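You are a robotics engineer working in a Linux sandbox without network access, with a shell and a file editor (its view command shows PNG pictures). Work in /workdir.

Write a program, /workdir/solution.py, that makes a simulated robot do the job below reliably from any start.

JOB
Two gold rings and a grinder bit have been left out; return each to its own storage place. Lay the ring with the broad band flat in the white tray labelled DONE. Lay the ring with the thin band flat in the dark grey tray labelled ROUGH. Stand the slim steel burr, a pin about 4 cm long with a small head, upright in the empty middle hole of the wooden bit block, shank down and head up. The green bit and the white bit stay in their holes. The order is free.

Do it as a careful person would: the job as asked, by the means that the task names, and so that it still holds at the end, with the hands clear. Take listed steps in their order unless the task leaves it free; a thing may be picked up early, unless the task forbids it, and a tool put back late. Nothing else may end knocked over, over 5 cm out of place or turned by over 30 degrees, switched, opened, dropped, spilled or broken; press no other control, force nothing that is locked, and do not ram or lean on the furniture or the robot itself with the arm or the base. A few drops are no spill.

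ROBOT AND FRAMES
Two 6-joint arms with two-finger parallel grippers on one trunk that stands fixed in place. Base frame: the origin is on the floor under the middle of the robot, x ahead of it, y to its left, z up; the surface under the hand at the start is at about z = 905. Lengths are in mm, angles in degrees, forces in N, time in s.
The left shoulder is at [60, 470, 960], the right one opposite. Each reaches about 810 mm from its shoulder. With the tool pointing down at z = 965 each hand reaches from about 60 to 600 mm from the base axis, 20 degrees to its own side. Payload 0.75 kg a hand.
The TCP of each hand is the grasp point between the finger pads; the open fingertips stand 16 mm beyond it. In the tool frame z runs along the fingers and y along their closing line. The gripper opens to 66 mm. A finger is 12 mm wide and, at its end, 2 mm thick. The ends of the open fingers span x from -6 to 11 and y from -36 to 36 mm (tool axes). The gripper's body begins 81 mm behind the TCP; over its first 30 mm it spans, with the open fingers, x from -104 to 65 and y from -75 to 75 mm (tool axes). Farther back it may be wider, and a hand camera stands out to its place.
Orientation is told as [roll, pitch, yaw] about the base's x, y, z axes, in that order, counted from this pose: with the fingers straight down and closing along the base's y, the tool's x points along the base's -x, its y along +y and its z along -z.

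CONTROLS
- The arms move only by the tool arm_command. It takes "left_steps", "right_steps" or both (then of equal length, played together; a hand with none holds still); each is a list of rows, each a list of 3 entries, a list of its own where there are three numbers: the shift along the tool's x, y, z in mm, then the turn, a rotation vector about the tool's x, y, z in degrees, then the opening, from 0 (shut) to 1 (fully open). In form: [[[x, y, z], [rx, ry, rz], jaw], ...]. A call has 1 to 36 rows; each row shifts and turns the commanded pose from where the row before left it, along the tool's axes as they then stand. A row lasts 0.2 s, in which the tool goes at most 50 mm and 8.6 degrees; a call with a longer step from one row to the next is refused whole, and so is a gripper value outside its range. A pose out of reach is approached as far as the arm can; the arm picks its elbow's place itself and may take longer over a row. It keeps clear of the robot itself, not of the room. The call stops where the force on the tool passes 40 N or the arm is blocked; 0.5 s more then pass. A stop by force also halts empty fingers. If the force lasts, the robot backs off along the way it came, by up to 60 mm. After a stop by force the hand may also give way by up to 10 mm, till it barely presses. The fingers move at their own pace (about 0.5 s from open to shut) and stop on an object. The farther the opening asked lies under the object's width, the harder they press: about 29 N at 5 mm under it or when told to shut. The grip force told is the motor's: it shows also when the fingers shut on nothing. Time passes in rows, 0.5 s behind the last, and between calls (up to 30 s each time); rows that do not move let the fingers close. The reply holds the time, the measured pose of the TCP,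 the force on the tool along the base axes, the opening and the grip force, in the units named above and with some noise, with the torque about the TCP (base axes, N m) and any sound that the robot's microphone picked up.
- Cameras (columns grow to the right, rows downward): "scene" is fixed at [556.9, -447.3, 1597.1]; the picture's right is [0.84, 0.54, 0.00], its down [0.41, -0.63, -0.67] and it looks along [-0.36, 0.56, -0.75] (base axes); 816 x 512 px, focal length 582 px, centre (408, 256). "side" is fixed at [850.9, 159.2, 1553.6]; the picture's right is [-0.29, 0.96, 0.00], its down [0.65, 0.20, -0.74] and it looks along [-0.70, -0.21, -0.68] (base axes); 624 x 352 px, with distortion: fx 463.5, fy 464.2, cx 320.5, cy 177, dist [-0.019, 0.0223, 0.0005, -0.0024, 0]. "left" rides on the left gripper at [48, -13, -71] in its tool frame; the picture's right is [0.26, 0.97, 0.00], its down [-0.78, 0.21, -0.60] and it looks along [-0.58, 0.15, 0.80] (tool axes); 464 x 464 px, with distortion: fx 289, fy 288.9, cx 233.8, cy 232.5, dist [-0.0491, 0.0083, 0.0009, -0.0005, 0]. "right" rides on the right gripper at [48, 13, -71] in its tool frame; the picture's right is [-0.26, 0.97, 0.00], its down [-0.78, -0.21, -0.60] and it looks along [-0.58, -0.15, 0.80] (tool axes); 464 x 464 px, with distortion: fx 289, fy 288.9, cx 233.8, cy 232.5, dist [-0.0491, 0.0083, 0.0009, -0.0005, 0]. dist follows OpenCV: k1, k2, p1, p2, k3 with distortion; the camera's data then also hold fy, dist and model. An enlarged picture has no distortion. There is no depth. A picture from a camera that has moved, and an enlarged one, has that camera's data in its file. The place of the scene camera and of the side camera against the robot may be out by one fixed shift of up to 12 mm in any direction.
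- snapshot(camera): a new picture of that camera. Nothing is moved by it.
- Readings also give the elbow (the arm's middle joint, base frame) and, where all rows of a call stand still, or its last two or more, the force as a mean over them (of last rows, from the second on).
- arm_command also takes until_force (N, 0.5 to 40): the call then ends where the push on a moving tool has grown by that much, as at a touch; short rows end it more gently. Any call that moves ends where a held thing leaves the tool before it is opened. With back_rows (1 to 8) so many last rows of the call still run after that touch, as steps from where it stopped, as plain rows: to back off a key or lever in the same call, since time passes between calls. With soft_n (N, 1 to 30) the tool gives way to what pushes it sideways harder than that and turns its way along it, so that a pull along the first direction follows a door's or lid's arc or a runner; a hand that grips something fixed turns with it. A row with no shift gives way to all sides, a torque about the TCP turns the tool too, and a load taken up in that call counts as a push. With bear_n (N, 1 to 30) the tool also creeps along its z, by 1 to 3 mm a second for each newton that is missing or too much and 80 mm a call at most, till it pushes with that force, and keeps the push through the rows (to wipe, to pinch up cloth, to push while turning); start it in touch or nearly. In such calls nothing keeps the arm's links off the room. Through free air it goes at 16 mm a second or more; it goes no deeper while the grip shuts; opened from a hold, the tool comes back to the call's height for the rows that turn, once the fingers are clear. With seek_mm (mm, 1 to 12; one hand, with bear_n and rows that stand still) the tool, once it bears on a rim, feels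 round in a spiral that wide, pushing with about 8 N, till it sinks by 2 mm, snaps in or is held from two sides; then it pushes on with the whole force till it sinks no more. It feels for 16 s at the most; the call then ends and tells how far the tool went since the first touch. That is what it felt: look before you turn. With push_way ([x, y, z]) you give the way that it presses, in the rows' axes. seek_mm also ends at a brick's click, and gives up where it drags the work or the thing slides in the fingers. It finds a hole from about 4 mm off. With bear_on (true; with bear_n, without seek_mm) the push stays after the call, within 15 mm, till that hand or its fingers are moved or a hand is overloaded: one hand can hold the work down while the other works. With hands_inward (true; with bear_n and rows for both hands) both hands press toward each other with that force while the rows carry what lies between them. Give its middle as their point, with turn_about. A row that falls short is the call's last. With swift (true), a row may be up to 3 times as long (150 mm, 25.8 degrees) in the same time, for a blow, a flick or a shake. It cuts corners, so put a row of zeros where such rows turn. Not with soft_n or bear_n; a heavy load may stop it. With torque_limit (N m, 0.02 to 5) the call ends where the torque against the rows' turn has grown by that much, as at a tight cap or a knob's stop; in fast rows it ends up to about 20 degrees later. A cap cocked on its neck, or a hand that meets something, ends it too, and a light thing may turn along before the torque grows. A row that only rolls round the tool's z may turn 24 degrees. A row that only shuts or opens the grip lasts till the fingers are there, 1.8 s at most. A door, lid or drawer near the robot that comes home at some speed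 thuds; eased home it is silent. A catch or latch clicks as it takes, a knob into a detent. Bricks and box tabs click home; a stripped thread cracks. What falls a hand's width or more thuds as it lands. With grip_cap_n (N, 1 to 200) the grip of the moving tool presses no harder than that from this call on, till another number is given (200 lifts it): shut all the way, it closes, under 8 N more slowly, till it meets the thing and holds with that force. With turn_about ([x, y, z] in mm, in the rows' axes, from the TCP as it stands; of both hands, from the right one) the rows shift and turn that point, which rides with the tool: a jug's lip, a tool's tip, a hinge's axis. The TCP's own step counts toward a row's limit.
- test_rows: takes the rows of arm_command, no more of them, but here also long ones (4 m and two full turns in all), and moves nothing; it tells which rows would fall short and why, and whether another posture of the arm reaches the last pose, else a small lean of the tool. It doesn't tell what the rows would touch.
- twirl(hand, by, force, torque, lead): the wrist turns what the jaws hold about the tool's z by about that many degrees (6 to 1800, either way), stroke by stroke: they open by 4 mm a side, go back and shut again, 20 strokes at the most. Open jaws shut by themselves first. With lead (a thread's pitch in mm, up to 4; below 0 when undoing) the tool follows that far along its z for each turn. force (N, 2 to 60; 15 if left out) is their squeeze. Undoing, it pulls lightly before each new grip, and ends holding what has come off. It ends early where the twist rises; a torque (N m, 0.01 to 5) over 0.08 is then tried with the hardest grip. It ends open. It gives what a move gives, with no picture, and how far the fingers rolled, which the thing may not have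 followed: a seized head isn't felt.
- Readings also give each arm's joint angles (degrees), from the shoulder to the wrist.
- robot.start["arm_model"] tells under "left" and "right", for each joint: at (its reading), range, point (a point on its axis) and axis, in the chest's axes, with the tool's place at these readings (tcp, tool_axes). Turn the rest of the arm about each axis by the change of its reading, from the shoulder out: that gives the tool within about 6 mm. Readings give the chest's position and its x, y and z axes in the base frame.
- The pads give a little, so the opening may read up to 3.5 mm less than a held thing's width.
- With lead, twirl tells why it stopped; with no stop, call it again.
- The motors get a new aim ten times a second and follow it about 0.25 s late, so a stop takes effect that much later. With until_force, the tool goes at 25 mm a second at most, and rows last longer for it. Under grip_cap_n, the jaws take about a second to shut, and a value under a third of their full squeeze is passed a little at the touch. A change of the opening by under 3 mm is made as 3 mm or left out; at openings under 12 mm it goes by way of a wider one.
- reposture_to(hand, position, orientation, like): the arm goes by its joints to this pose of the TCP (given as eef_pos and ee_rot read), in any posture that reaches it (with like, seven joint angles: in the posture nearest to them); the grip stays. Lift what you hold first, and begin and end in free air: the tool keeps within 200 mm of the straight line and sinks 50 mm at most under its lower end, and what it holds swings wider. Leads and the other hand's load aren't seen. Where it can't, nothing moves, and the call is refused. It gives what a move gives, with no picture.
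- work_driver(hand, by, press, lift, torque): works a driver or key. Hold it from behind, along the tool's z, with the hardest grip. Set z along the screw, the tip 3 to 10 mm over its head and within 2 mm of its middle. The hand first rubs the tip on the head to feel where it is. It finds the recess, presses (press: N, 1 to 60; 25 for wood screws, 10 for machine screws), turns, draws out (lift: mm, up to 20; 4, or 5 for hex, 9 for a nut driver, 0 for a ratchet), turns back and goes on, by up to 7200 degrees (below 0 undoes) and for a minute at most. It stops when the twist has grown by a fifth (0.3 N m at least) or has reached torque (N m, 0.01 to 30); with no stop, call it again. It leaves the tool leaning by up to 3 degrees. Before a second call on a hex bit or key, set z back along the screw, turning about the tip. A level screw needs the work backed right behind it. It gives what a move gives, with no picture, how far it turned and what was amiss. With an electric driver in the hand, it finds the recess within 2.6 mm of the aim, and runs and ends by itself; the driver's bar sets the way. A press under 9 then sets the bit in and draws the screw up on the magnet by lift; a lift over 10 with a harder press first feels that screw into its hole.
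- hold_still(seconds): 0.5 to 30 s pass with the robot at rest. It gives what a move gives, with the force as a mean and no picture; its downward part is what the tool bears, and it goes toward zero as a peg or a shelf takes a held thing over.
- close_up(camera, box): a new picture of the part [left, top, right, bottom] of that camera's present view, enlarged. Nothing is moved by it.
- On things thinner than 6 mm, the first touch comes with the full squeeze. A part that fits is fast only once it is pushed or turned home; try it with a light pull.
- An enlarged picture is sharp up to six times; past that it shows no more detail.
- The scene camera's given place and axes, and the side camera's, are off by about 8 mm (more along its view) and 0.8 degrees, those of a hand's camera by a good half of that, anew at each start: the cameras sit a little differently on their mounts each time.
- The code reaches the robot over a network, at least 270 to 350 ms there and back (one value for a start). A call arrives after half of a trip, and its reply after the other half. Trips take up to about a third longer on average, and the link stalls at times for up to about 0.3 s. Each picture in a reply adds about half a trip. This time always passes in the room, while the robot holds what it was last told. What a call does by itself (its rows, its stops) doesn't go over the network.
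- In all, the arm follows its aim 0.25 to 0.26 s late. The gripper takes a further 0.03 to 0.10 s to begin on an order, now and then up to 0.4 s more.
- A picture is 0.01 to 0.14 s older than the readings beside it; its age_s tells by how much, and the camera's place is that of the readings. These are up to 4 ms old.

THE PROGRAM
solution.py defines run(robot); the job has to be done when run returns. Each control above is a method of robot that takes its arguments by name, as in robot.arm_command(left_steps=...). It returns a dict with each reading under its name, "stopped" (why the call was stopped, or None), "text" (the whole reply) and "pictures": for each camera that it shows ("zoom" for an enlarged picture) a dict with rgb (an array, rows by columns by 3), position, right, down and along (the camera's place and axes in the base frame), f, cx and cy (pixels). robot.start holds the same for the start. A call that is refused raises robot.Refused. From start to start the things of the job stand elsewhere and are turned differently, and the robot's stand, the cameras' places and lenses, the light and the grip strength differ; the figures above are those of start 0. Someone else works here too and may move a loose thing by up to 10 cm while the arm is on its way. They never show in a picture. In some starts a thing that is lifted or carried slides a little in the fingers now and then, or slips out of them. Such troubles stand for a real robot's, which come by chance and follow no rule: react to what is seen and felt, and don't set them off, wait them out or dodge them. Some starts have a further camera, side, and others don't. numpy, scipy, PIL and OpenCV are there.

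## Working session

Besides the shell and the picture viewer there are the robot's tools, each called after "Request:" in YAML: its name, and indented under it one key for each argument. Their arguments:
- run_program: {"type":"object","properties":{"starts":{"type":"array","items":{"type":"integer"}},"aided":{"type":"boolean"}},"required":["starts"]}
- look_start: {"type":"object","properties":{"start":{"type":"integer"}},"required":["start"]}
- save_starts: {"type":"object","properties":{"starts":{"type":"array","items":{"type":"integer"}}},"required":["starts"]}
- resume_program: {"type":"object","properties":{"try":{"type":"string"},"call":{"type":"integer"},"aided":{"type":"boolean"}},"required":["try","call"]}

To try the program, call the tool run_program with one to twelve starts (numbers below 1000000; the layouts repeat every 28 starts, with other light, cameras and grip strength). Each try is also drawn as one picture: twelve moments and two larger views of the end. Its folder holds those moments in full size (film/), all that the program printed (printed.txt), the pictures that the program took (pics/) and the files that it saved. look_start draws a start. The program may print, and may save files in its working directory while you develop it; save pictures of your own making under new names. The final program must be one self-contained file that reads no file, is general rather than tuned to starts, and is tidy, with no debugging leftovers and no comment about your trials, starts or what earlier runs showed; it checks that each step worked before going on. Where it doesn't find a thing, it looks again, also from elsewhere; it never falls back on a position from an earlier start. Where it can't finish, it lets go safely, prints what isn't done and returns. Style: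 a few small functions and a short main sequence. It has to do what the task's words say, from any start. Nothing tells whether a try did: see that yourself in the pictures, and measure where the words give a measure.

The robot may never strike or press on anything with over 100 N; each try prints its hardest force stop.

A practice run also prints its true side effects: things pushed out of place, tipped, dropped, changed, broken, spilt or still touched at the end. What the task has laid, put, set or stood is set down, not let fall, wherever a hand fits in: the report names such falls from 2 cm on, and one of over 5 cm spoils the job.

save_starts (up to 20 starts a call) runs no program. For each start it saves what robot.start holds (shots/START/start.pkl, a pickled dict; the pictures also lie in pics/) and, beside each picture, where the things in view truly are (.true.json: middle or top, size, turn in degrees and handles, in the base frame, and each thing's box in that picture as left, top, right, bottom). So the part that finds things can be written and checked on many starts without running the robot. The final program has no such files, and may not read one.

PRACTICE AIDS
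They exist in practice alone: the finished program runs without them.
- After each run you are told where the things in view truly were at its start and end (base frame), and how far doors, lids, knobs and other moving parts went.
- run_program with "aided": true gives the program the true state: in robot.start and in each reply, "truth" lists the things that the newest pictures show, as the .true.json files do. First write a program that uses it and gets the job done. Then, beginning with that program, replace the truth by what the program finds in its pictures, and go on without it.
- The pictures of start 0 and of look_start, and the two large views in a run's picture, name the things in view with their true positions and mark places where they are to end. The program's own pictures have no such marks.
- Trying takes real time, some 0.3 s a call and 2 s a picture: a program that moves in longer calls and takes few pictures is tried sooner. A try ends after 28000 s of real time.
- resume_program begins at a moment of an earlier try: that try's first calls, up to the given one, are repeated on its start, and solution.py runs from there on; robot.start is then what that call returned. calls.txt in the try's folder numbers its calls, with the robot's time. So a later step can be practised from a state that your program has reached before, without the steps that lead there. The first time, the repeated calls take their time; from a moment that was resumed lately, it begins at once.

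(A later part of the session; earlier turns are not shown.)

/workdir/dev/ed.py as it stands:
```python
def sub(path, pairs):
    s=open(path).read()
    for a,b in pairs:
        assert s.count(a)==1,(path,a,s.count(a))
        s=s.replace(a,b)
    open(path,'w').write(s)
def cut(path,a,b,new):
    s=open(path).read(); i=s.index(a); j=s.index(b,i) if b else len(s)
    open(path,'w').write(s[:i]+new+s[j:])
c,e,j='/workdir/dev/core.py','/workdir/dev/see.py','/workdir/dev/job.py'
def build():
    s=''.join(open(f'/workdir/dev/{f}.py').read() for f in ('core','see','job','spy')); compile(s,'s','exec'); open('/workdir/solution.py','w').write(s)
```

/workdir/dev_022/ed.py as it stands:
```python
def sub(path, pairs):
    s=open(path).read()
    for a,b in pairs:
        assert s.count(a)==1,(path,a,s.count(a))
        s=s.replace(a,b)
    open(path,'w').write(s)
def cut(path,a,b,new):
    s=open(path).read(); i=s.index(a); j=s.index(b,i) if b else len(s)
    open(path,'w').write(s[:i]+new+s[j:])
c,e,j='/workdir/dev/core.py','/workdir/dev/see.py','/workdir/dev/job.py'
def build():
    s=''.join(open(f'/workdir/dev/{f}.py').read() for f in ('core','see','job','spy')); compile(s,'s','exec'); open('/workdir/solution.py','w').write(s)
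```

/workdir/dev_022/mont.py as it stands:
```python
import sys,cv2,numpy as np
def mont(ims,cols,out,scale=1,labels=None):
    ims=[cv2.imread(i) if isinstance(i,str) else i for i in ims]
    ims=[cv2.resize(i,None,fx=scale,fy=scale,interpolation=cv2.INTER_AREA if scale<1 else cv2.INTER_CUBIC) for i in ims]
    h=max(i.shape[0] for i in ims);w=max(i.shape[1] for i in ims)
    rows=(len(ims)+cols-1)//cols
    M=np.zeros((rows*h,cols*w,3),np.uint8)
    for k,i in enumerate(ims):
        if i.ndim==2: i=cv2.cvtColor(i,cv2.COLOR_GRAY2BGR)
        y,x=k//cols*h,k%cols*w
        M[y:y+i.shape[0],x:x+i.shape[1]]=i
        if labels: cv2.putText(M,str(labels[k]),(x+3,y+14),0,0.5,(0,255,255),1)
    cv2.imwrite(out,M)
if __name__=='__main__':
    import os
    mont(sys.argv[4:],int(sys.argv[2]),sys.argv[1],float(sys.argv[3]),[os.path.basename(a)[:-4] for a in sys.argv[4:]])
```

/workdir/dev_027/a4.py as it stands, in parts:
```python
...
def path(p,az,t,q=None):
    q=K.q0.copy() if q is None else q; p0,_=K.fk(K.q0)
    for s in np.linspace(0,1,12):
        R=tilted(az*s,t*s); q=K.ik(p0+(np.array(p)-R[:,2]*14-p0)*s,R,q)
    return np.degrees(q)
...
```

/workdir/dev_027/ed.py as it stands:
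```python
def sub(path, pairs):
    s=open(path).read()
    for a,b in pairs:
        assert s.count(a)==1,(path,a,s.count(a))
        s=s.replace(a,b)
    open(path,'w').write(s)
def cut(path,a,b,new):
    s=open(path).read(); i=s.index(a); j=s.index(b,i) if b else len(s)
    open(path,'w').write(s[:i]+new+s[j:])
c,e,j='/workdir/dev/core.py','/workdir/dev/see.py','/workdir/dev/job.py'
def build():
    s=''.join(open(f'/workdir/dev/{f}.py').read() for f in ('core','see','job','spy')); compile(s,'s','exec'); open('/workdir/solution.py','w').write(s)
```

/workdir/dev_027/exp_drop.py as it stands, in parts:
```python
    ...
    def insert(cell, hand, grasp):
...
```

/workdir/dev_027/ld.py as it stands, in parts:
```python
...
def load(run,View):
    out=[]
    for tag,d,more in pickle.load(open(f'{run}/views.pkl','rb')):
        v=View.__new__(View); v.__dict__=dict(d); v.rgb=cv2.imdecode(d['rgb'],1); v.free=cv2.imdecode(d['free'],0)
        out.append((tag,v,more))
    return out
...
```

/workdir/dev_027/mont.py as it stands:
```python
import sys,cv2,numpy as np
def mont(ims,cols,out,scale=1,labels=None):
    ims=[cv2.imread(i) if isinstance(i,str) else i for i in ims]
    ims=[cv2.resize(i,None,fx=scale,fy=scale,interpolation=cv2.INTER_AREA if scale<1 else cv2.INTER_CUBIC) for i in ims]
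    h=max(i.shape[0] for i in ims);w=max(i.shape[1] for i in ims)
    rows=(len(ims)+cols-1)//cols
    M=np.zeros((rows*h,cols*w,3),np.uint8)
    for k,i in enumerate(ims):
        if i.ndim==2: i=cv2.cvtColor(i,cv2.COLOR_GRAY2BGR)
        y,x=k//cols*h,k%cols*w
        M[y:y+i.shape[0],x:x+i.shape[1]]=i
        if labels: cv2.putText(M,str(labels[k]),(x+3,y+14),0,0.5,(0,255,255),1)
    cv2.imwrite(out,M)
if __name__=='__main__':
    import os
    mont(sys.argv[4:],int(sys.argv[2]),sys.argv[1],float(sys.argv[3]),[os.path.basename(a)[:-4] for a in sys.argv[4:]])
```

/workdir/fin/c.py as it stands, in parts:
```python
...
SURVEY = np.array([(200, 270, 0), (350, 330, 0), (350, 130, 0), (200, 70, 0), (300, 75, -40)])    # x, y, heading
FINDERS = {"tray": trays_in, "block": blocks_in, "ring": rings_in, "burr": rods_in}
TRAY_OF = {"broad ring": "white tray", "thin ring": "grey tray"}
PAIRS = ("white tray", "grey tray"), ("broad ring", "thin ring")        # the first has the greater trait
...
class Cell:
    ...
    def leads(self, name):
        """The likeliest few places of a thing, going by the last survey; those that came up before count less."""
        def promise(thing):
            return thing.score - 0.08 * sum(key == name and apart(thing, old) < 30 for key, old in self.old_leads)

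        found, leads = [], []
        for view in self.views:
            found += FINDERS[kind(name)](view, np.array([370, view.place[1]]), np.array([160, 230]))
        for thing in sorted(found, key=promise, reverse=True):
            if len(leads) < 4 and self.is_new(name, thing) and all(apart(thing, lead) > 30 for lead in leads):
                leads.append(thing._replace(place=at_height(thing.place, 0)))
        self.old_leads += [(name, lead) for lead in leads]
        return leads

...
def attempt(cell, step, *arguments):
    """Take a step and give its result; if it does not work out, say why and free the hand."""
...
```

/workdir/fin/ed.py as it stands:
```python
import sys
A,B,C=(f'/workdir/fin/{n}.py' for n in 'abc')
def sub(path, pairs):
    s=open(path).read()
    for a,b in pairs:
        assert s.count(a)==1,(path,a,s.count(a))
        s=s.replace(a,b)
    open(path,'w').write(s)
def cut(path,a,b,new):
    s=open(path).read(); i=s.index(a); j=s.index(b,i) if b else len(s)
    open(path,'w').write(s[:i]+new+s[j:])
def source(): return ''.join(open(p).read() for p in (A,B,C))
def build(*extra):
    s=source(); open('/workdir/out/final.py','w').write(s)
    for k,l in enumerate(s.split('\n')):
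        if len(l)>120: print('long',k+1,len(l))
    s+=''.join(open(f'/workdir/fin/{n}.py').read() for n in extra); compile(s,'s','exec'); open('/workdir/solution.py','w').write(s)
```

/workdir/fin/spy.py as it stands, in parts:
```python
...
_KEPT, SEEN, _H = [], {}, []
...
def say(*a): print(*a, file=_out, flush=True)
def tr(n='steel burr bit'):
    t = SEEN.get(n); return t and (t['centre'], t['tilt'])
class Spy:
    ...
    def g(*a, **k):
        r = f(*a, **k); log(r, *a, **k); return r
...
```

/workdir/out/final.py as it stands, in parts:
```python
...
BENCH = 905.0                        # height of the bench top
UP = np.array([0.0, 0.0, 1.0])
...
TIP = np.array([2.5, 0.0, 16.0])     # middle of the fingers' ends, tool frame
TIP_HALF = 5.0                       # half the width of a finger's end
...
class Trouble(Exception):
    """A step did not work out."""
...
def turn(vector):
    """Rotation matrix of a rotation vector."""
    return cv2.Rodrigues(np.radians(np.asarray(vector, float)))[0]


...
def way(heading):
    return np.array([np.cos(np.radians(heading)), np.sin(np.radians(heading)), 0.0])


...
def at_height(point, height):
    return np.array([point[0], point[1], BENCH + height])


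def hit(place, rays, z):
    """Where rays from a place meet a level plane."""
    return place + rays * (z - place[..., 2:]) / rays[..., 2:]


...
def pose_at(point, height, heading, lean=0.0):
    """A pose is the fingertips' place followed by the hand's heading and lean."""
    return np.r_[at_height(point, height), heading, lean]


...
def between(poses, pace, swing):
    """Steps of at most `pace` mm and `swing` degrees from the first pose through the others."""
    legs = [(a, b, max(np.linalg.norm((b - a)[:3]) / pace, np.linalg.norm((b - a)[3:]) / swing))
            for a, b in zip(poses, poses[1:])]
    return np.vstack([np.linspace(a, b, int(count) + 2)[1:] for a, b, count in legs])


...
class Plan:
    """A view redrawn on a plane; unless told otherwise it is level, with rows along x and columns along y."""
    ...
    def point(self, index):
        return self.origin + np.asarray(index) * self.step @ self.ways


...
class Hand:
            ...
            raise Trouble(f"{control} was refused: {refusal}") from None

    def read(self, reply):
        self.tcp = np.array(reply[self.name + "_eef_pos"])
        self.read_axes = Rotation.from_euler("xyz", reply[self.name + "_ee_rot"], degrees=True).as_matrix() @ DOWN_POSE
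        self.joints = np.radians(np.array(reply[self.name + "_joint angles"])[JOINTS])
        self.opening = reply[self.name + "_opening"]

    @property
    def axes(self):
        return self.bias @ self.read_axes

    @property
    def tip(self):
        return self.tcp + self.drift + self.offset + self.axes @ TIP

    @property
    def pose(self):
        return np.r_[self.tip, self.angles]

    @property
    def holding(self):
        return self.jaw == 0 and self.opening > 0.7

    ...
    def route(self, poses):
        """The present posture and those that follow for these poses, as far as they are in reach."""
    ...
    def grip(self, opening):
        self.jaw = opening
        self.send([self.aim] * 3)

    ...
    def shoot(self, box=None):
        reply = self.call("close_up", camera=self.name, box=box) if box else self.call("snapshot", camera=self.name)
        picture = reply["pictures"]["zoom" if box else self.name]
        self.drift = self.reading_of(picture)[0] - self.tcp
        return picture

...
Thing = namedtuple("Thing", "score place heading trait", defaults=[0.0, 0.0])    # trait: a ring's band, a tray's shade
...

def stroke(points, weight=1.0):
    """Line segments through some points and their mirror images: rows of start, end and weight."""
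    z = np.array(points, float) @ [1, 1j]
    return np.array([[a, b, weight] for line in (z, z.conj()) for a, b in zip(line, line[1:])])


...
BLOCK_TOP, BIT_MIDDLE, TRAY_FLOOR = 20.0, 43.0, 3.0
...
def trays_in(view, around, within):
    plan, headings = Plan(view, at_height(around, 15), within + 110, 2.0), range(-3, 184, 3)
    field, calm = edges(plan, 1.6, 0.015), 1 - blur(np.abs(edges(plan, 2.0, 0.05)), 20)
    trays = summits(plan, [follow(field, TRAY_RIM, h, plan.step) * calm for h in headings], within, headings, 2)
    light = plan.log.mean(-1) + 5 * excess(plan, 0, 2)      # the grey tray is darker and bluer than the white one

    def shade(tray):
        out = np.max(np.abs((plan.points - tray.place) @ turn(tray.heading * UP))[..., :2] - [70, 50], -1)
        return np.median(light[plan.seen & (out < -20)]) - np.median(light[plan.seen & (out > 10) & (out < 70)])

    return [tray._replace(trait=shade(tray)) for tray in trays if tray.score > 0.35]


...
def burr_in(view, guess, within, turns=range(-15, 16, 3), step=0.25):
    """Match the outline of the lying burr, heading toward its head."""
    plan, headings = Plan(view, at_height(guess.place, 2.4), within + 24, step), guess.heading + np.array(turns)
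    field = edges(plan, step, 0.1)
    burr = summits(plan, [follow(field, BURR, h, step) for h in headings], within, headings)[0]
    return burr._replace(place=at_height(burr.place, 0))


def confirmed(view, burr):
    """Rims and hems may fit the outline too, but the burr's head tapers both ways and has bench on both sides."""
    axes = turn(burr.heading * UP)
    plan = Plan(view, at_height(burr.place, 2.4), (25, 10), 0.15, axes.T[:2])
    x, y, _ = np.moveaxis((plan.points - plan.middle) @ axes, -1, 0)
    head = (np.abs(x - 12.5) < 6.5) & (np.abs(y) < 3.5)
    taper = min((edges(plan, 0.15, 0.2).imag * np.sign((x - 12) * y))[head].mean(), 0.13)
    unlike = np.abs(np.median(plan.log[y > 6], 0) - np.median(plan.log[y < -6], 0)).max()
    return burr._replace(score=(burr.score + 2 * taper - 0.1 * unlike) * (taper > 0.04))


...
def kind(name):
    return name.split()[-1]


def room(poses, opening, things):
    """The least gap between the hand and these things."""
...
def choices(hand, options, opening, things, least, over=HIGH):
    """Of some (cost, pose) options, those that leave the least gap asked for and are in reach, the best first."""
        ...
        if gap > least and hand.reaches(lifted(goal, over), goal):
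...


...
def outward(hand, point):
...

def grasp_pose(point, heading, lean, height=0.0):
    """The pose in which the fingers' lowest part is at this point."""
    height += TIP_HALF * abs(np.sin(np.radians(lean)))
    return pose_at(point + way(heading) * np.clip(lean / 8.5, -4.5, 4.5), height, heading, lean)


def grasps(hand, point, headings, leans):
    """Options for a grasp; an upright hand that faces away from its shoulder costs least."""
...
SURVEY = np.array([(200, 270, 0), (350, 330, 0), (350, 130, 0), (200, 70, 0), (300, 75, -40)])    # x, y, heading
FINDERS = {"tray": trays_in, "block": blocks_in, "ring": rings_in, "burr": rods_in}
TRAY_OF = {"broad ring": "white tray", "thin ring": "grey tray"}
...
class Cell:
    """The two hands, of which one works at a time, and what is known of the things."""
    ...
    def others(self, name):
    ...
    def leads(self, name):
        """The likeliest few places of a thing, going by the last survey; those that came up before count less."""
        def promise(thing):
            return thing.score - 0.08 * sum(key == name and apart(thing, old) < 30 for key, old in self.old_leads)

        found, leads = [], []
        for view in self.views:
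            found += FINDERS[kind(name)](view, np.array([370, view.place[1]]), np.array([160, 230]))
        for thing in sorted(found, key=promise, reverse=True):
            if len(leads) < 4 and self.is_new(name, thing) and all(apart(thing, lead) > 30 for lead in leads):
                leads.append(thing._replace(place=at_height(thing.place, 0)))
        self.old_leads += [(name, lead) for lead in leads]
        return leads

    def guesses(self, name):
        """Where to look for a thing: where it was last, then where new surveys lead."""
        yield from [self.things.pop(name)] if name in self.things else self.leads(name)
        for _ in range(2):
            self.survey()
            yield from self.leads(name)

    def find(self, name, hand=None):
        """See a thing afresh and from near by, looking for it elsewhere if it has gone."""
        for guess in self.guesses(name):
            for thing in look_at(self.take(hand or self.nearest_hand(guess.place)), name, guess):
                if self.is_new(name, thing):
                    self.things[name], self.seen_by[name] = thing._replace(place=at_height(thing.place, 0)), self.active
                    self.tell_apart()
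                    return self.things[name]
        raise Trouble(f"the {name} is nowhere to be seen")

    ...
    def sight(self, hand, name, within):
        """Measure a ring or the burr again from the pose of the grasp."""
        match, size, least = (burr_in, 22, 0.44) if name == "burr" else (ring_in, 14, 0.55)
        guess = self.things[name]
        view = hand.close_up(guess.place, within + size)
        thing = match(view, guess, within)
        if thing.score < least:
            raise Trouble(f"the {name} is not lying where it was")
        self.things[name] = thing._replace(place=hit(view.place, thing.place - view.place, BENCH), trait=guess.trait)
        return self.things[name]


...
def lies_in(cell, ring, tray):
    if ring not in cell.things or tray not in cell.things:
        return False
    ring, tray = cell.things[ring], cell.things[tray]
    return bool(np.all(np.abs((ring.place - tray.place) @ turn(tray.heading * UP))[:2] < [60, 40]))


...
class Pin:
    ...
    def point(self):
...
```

```bash
cd /workdir/fin; cp ../out/final.py ../out/final_028.py; python3 - <<'E'
from ed import *
sub(A,[('''    @property
    def pose(self):
        return np.r_[self.tip, self.angles]
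''','''    @property
    def eye(self):
        return self.tip + self.axes @ (self.mount[0] - TIP)

    @property
    def pose(self):
        return np.r_[self.tip, self.angles]
''')])
sub(B,[('''def stroke(points, weight=1.0):''','''def is_over(place, thing, half):
    """Is the place over an oblong of this half size around the thing's middle?"""
    return bool(np.all(np.abs((place - thing.place) @ turn(thing.heading * UP))[:2] < half))


def stroke(points, weight=1.0):'''),
('Plan(view, at_height(guess.place, 2.4), within + 24, step)','Plan(view, guess.place + 2.4 * UP, within + 24, step)'),
('    return burr._replace(place=at_height(burr.place, 0))\n','    return burr._replace(place=burr.place - 2.4 * UP)\n'),
('Plan(view, at_height(burr.place, 2.4), (25, 10)','Plan(view, burr.place + 2.4 * UP, (25, 10)')])
sub(C,[('    height += TIP_HALF * abs(np.sin(np.radians(lean)))\n','    height += point[2] - BENCH + TIP_HALF * abs(np.sin(np.radians(lean)))\n'),
('''    """The pose in which the fingers' lowest part is at this point."""''','''    """The pose in which the fingers' lowest part is at this point, or so much higher."""'''),
('''FINDERS = {''','''AREA = 210.0, 610.0                  # x from the bench's edge to the end of the arms' reach
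AROUND = sorted(itertools.product((0, 58, -58), (0, 58, -58), [0]), key=np.linalg.norm)           # steps of a search
FINDERS = {'''),
('''            found += FINDERS[kind(name)](view, np.array([370, view.place[1]]), np.array([160, 230]))
''','''            found += FINDERS[kind(name)](view, [np.mean(AREA), view.place[1]], np.array([np.ptp(AREA) / 2, 230]))
'''),
('''        """Where to look for a thing: where it was last, then where new surveys lead."""
        yield from [self.things.pop(name)] if name in self.things else self.leads(name)
''','''        """Where to look for a thing: where it was last and around there, then where new surveys lead."""
        if name in self.things:
            last = self.things.pop(name)
            places = [at_height(last.place + step, 0) for step in AROUND]
            yield from (last._replace(place=place) for place in places if place[0] > AREA[0] - 20)
        else:
            yield from self.leads(name)
'''),
('''    def find(self, name, hand=None):''','''    def footing(self, name, place):
        """Where a thing seen at this place rests: on the bench, but the burr may have fallen on the block."""
        on_top = hit(self.active.eye, place - self.active.eye, BENCH + BLOCK_TOP)
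        fallen = name == "burr" and "block" in self.things and is_over(on_top, self.things["block"], (45, 20))
        return on_top if fallen else at_height(place, 0)

    def find(self, name, hand=None):'''),
('''                    self.things[name], self.seen_by[name] = thing._replace(place=at_height(thing.place, 0)), self.active
''','''                    self.things[name] = thing._replace(place=self.footing(name, thing.place))
                    self.seen_by[name] = self.active
'''),
('''        self.things[name] = thing._replace(place=hit(view.place, thing.place - view.place, BENCH), trait=guess.trait)
''','''        place = hit(view.place, thing.place - view.place, guess.place[2])
        self.things[name] = thing._replace(place=place, trait=guess.trait)
'''),
('''    if ring not in cell.things or tray not in cell.things:
        return False
    ring, tray = cell.things[ring], cell.things[tray]
    return bool(np.all(np.abs((ring.place - tray.place) @ turn(tray.heading * UP))[:2] < [60, 40]))
''','''    return {ring, tray} <= cell.things.keys() and is_over(cell.things[ring].place, cell.things[tray], (60, 40))
''')])
build('spy')
E
cd ..; cat > dev/j2.py <<'E'
import sys; sys.path.insert(0,'/workdir/dev')
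from ld import *
G={}; exec(open('/workdir/out/final.py').read(),G); globals().update({k:v for k,v in G.items() if not k.startswith('__')})
class R: start=pickle.load(open('shots/0/start.pkl','rb'))
cell=Cell(R); h=cell.hands[1]; cell.active=h
T=lambda x,y,hd,z=0: Thing(1,at_height((x,y),z),hd)
def at(hand,pose):
    st=between([hand.pose,pose],30,5); j=hand.route(st)[-1]; hand.joints=j; hand.tcp,hand.read_axes,_=hand.chain.pose(j); hand.angles=pose[3:]
for block,burrs in [(T(496,-103,81),[(568,-82,195,0),(568,-82,105,0),(590,-200,0,0),(590,-200,90,0),(496,-110,0,20),(496,-110,90,20),(496,-110,45,20)])]:
  for b in burrs:
    cell.things={'block':block,'burr':T(*b),'grey tray':T(459,46,96),'white tray':T(416,232,53)}
    burr=cell.things['burr']; ahead=outward(h,burr.place); far=np.linalg.norm((burr.place-h.shoulder)[:2])
    at(h,pose_at(h.shoulder+min(far-90,520)*way(ahead),70,ahead))
    for leans in [(0,12,-12,24,-24),(0,12,-12,24,-24,36,-36)]:
        o=grasps(h,burr.place,[burr.heading,burr.heading+180],leans)
        c=list(choices(h,o,22,cell.others('burr'),-3))
        print(b,round(far),[(g[3:].round().tolist(),round(room([g],22,cell.others('burr')))) for g in c])
E
python3 dev/j2.py
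```

```text
(568, -82, 195, 0) 639 [([15.0, 24.0], 3)]
(568, -82, 195, 0) 639 [([15.0, 24.0], 3)]
(568, -82, 105, 0) 639 []
(568, -82, 105, 0) 639 []
(590, -200, 0, 0) 595 [([0.0, 12.0], 28), ([180.0, -12.0], 40), ([0.0, 24.0], 24)]
(590, -200, 0, 0) 595 [([0.0, 12.0], 28), ([180.0, -12.0], 40), ([0.0, 24.0], 24), ([0.0, 36.0], 13)]
(590, -200, 90, 0) 595 [([90.0, 24.0], 53)]
(590, -200, 90, 0) 595 [([90.0, 24.0], 53), ([90.0, 36.0], 54)]
(496, -110, 0, 20) 565 [([0.0, 12.0], 0), ([180.0, -12.0], 0), ([0.0, 24.0], 0), ([180.0, -24.0], 0)]
(496, -110, 0, 20) 565 [([0.0, 12.0], 0), ([180.0, -12.0], 0), ([0.0, 24.0], 0), ([180.0, -24.0], 0), ([0.0, 36.0], 0), ([180.0, -36.0], 0)]
(496, -110, 90, 20) 565 [([90.0, 12.0], 0), ([-90.0, -12.0], 0), ([90.0, 24.0], 0), ([-90.0, -24.0], 0)]
(496, -110, 90, 20) 565 [([90.0, 12.0], 0), ([-90.0, -12.0], 0), ([90.0, 24.0], 0), ([-90.0, -24.0], 0), ([90.0, 36.0], 0), ([-90.0, -36.0], 0)]
(496, -110, 45, 20) 565 [([45.0, 24.0], -3)]
(496, -110, 45, 20) 565 [([45.0, 24.0], -3), ([45.0, 36.0], -2), ([-135.0, -36.0], -2)]
```

```bash
cd /workdir; cat > dev/j3.py <<'E'
import sys; sys.path.insert(0,'/workdir/dev')
from ld import *
G={}; exec(open('/workdir/out/final.py').read(),G); globals().update({k:v for k,v in G.items() if not k.startswith('__')})
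class R: start=pickle.load(open('shots/0/start.pkl','rb'))
for r in sorted(glob.glob('runs/028*'))[int(sys.argv[1])::2]:
    cell=Cell(R); cell.views=[v for t,v,m in load(r,View) if t=='survey']
    cell.views=[v for v in cell.views[:28]]; cell.views=cell.views[9:14]+cell.views[23:28]
    print(r[-4:], ' | '.join(n[-5:]+' '+' '.join(f'{t.score:.2f}@{t.place[0]:.0f},{t.place[1]:.0f}' for t in cell.leads(n)) for n in ('white tray','thin ring','block','burr')),flush=True)
E
(python3 dev/j3.py 0 > out/a.txt &) ; python3 dev/j3.py 1 > out/b.txt; sleep 5; cat out/a.txt out/b.txt
```

```text
1200  tray 0.75@461,53 0.58@415,241 0.45@604,232 0.39@607,279 |  ring 0.89@392,32 0.85@302,99 | block 0.59@494,-100 | burr 0.86@383,-38 0.76@560,-71 0.72@385,289 0.72@503,-3
1202  tray 0.77@417,-5 0.50@300,223 0.42@607,230 0.41@299,-0 |  ring 0.89@325,57 0.81@237,17 | block 0.71@310,-209 | burr 0.88@336,-88 0.83@462,-58 0.74@369,0 0.72@336,-220
1204  tray 0.78@410,22 0.60@378,236 0.44@580,164 0.39@597,240 |  ring 0.92@305,11 0.88@258,133 0.46@523,63 | block 0.58@441,-195 | burr 0.85@340,-106 0.73@556,-119 0.72@557,502 0.69@594,-48
1206  tray 0.77@422,-50 0.66@490,216 0.35@505,68 |  ring 0.89@289,22 0.80@293,141 0.48@218,-460 | block 0.60@499,-268 | burr 0.87@387,-145 0.78@384,-25 0.78@450,17 0.74@502,288
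1208  tray 0.76@433,5 0.64@354,245 0.39@475,6 0.38@344,-213 |  ring 0.89@337,-57 0.89@350,95 | block 0.70@366,-194 | burr 0.87@389,-105 0.74@475,57 0.73@506,-44 0.72@575,520
1210  tray 0.73@357,334 0.69@448,45 0.42@589,206 0.41@596,291 |  ring 0.92@326,0 0.90@345,50 | block 0.62@452,-172 | burr 0.87@343,-54 0.75@497,-27 0.75@566,-70 0.73@402,99
1201  tray 0.76@320,281 0.70@416,-19 0.43@588,161 0.41@598,226 |  ring 0.89@340,73 0.89@299,-30 0.45@526,235 | block 0.67@354,-280 | burr 0.88@347,-111 0.77@570,-124 0.75@503,-28 0.73@504,17
1203  tray 0.73@410,-11 0.65@390,274 0.45@576,182 0.39@583,241 |  ring 0.92@386,126 0.89@300,165 | block 0.76@376,-265 | burr 0.86@338,-101 0.72@606,-45 0.72@564,493 0.72@346,-5
1205  tray 0.71@436,2 0.65@410,315 0.45@406,11 0.43@573,164 |  ring 0.90@268,11 0.78@230,87 0.46@520,232 | block 0.70@343,-228 | burr 0.89@335,-93 0.75@499,64 0.74@608,-40 0.74@400,241
1207  tray 0.67@399,56 0.61@385,267 0.44@566,227 0.43@572,290 |  ring 0.90@276,169 0.90@289,93 0.46@517,234 0.46@485,-205 | block 0.65@440,-190 | burr 0.82@337,-48 0.77@240,100 0.77@556,-67 0.75@362,25
1209  tray 0.67@361,-45 0.51@406,194 0.46@580,139 0.41@457,-31 |  ring 0.89@288,89 0.87@256,-20 0.48@315,-275 0.46@522,29 | block 0.68@280,-253 | burr 0.86@337,-152 0.79@337,154 0.77@559,-163 0.76@247,242
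1211  tray 0.73@436,-9 0.71@396,283 0.45@580,166 0.41@554,208 |  ring 0.91@361,-23 0.89@266,115 | block 0.69@313,-252 | burr 0.87@337,-98 0.76@394,36 0.70@571,498 0.69@466,-64
```

```bash
cd /workdir/fin; python3 - <<'E'
from ed import *
sub(C,[('''AREA = 210.0, 610.0                  # x from the bench's edge to the end of the arms' reach
''','''EDGE = 210.0                         # the bench begins here or farther ahead
'''),
('''FINDERS = {"tray": trays_in, "block": blocks_in, "ring": rings_in, "burr": rods_in}
''','''FINDERS = {"tray": trays_in, "block": blocks_in, "ring": rings_in, "burr": rods_in}
'''),
('''        found, leads = [], []
''','''        found, leads, half = [], [], 200.0 if name == "burr" else 160.0      # a dropped burr may roll far back
'''),
('''[np.mean(AREA), view.place[1]], np.array([np.ptp(AREA) / 2, 230]))''','''[EDGE + half, view.place[1]], np.array([half, 230]))'''),
('place[0] > AREA[0] - 20)','place[0] > EDGE - 20)')])
build('spy')
E
cd ..; grep -h "LOOK.*tray" runs/028*/log.txt | python3 -c "
import sys,re
a=[];b=[]
for l in sys.stdin:
    s=[float(x) for x in re.findall(r\"'(\d\.\d\d) \",l)]
    a.append(s[0]); 
    if len(s)>1: b.append(l.strip()[:150])
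print(sorted(a)[:20],len(a)); print(len(b)); print('\n'.join(b[:12]))"; grep -h "LOOK.*ring" runs/028*/log.txt | grep -o "\['0\.[0-9]*" | sort | head -5;  grep -h "LOOK block" runs/028*/log.txt | grep -o "'0\.[0-9]* .*t[-0-9.]*" | awk '{print $1, $NF}' | sort -k2 | uniq | awk '{printf "%s ", $2}'
```

```text
[0.49, 0.49, 0.5, 0.51, 0.52, 0.53, 0.53, 0.53, 0.53, 0.53, 0.54, 0.54, 0.54, 0.54, 0.54, 0.55, 0.55, 0.55, 0.55, 0.55] 101
6
LOOK white tray right [422. -50.] ['0.63 [423.72 -54.86] h32 t-0.61', '0.35 [503.93  46.88] h101 t0.04'] 28
LOOK white tray left [433.   5.] ['0.63 [432.45   4.51] h2 t-0.77', '0.38 [473.93   5.94] h1 t-0.70'] 28
LOOK grey tray left [432.   5.] ['0.63 [432.47   4.6 ] h2 t-0.78', '0.38 [473.45   7.34] h1 t-0.70'] 41
LOOK grey tray left [432.   5.] ['0.61 [436.29   7.41] h3 t-0.78', '0.38 [484.71   9.09] h-0 t-0.67'] 45
LOOK grey tray right [436.   7.] ['0.66 [436.07   3.6 ] h3 t-0.64', '0.39 [477.26   5.64] h3 t-0.60'] 49
LOOK grey tray left [436.   4.] ['0.62 [436.61   7.51] h2 t-0.78', '0.38 [484.07   9.14] h0 t-0.68'] 75
['0.67
['0.68
['0.71
['0.71
['0.84
t-0.00 t-0.00 t-0.00 t-0.00 t-0.00 t-0.00 t0.00 t0.00 t0.00 t0.01 t0.01 t0.02 t0.02 t0.03 t0.04 t0.04 t0.04 t0.04 t0.05 t0.05 t0.05 t0.05 t0.06 t0.06 t0.07 t0.10 t0.10 t0.11 t0.12 t0.13 t0.14 t0.16 t0.58 t0.59 t0.63 t0.67 t0.68 t0.70 t0.75 t0.76 t0.76 t0.78 t0.82 t0.85 t0.85 t0.85 t0.88 t0.89 t0.89 t0.92 t0.93 t0.94 
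```

```bash
cd /workdir; grep -h "LOOK.*tray" runs/02[4-7]*/log.txt | head -3 | cut -c1-200; grep -h "LOOK.*tray" runs/02[4-7]*/log.txt | python3 -c "
import sys,re
a=[];b=[]
for l in sys.stdin:
    s=[float(x) for x in re.findall(r\"'(\d\.\d\d) \",l)]
    if s: a.append(s[0]); b+=s[1:]
print(sorted(a)[:20],len(a)); print(sorted(b))"; cat dev/exp_drop.py
```

```text
[] 0
[]


def _run(robot):
    cell = Cell(robot); rng = np.random.default_rng(int(abs(robot.start['left_eef_pos'][0]) * 10)); drops = []
    def insert(cell, hand, grasp):
        pin, block = Pin(hand, pick(cell, hand, "burr", grasp)), cell.things["block"]
        say('REGRASPED', len(drops))
        if len(drops) == 4: raise StopIteration
        hole, ahead = at_height(block.place, BLOCK_TOP), outward(hand, block.place)
        rise(hand, 75); goal = pin.pose(hole + rng.choice([15, 45]) * UP, ahead + wrap(block.heading + 90 - ahead, 180))
        goal = hand.pose + (lifted(goal, 75) - hand.pose) * rng.choice([rng.random(), 1.0])
        hand.move(goal); hand.grip(20.0); hand.grip(20.0); hand.grip(20.0); hand.grip(20.0); cell.held = None
        at = hand.tip; hand.shoot(); drops.append(at)
        cell.things['burr'] = cell.things['burr']._replace(place=at_height(at, 0))
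        rise(hand); travel(hand, pose_at([300, -200], 230, 0)); robot.snapshot(camera='scene')
        say('DROP', at, tr(), {k: SEEN[TRUE[k]]['centre'] for k in ('block', 'white tray', 'grey tray')})
        old = cell.things['burr']; cell.things['burr'] = Thing(0, at_height(tr()[0], 0))
        say('AT TRUTH', shown('burr', cell.inspect('burr', cell.nearest_hand('burr')))); _KEPT[-1][2]['true'] = 1
        cell.things['burr'] = old
    globals()['insert_burr'] = insert
    cell.survey()
    for name in (*PAIRS[0], *PAIRS[1], "block", "burr"):
        persist(cell, lambda: cell.find(name), 1)
    n, tries = 0, 0
    try:
        while tries < 4:
            say('RESULT', persist(cell, lambda: stand_burr(cell), 1))
            tries = tries + 1 if len(drops) == n else 0; n = len(drops)
    except StopIteration:
        pass
```

```bash
cd /workdir; grep -h "tray" runs/026_start1001/log.txt | head -5 | cut -c1-200; grep -h "^ *\(find\|found\|FOUND\|inspect\|look\).*tray" runs/02[4-7]*/log.txt | grep -o " 0\.[0-9][0-9] " | sort | uniq -c | head -12
```

```text
 leads white tray [(0.7, 422.0, -38.0), (0.52, 445.0, 198.0)]
 find white tray right 0.65 [425.04 -35.68] h138 t-0.65 d[0. 0.]
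 leads grey tray [(0.52, 445.0, 198.0)]
 find grey tray left 0.68 [446.62 194.62] h-3 t-0.07 d[0. 0.]
TROUBLE the white tray was taken for the grey tray None
      2  0.44 
      1  0.48 
      1  0.49 
      1  0.50 
      1  0.51 
      4  0.52 
      4  0.53 
      5  0.54 
     10  0.55 
      5  0.56 
      5  0.57 
     13  0.58 
```

```bash
cd /workdir/fin; cat > drop.py <<'E'

_see = see_hole
_S = dict(drops=0, left=0, rng=None)
def see_hole(hand, pin, around, within):
    _S['left'] -= 1
    if _S['left'] == 0:
        hand.grip(9.0); hand.grip(9.0); hand.shoot(); _S['drops'] += 1
        say('DROP', _S['drops'], (pin.point - around).round(), tr())
        raise Trouble('staged drop')
    return _see(hand, pin, around, within)
def _run(robot):
    cell = Cell(robot); rng = np.random.default_rng(int(abs(robot.start['left_eef_pos'][0]) * 10))
    for name in (*TRAY_OF.values(), *TRAY_OF, "block", "burr"):
        attempt(cell, Cell.find, name)
    n, tries = -1, 0
    while tries < 4:
        if _S['drops'] != n:
            n, tries = _S['drops'], 0
            _S['left'] = int(rng.integers(1, 5)) if n < 3 else 0
        if attempt(cell, stand_burr): say('GOAL True'); break
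        tries += 1
    say('DROP end', tr(), SEEN['wooden bit block']['centre'])
E
python3 - <<'E'
from ed import *
sub(B,[('if tray.score > 0.35]','if tray.score > 0.4]')])
build('spy','drop')
E
```

```text
(no output)
```

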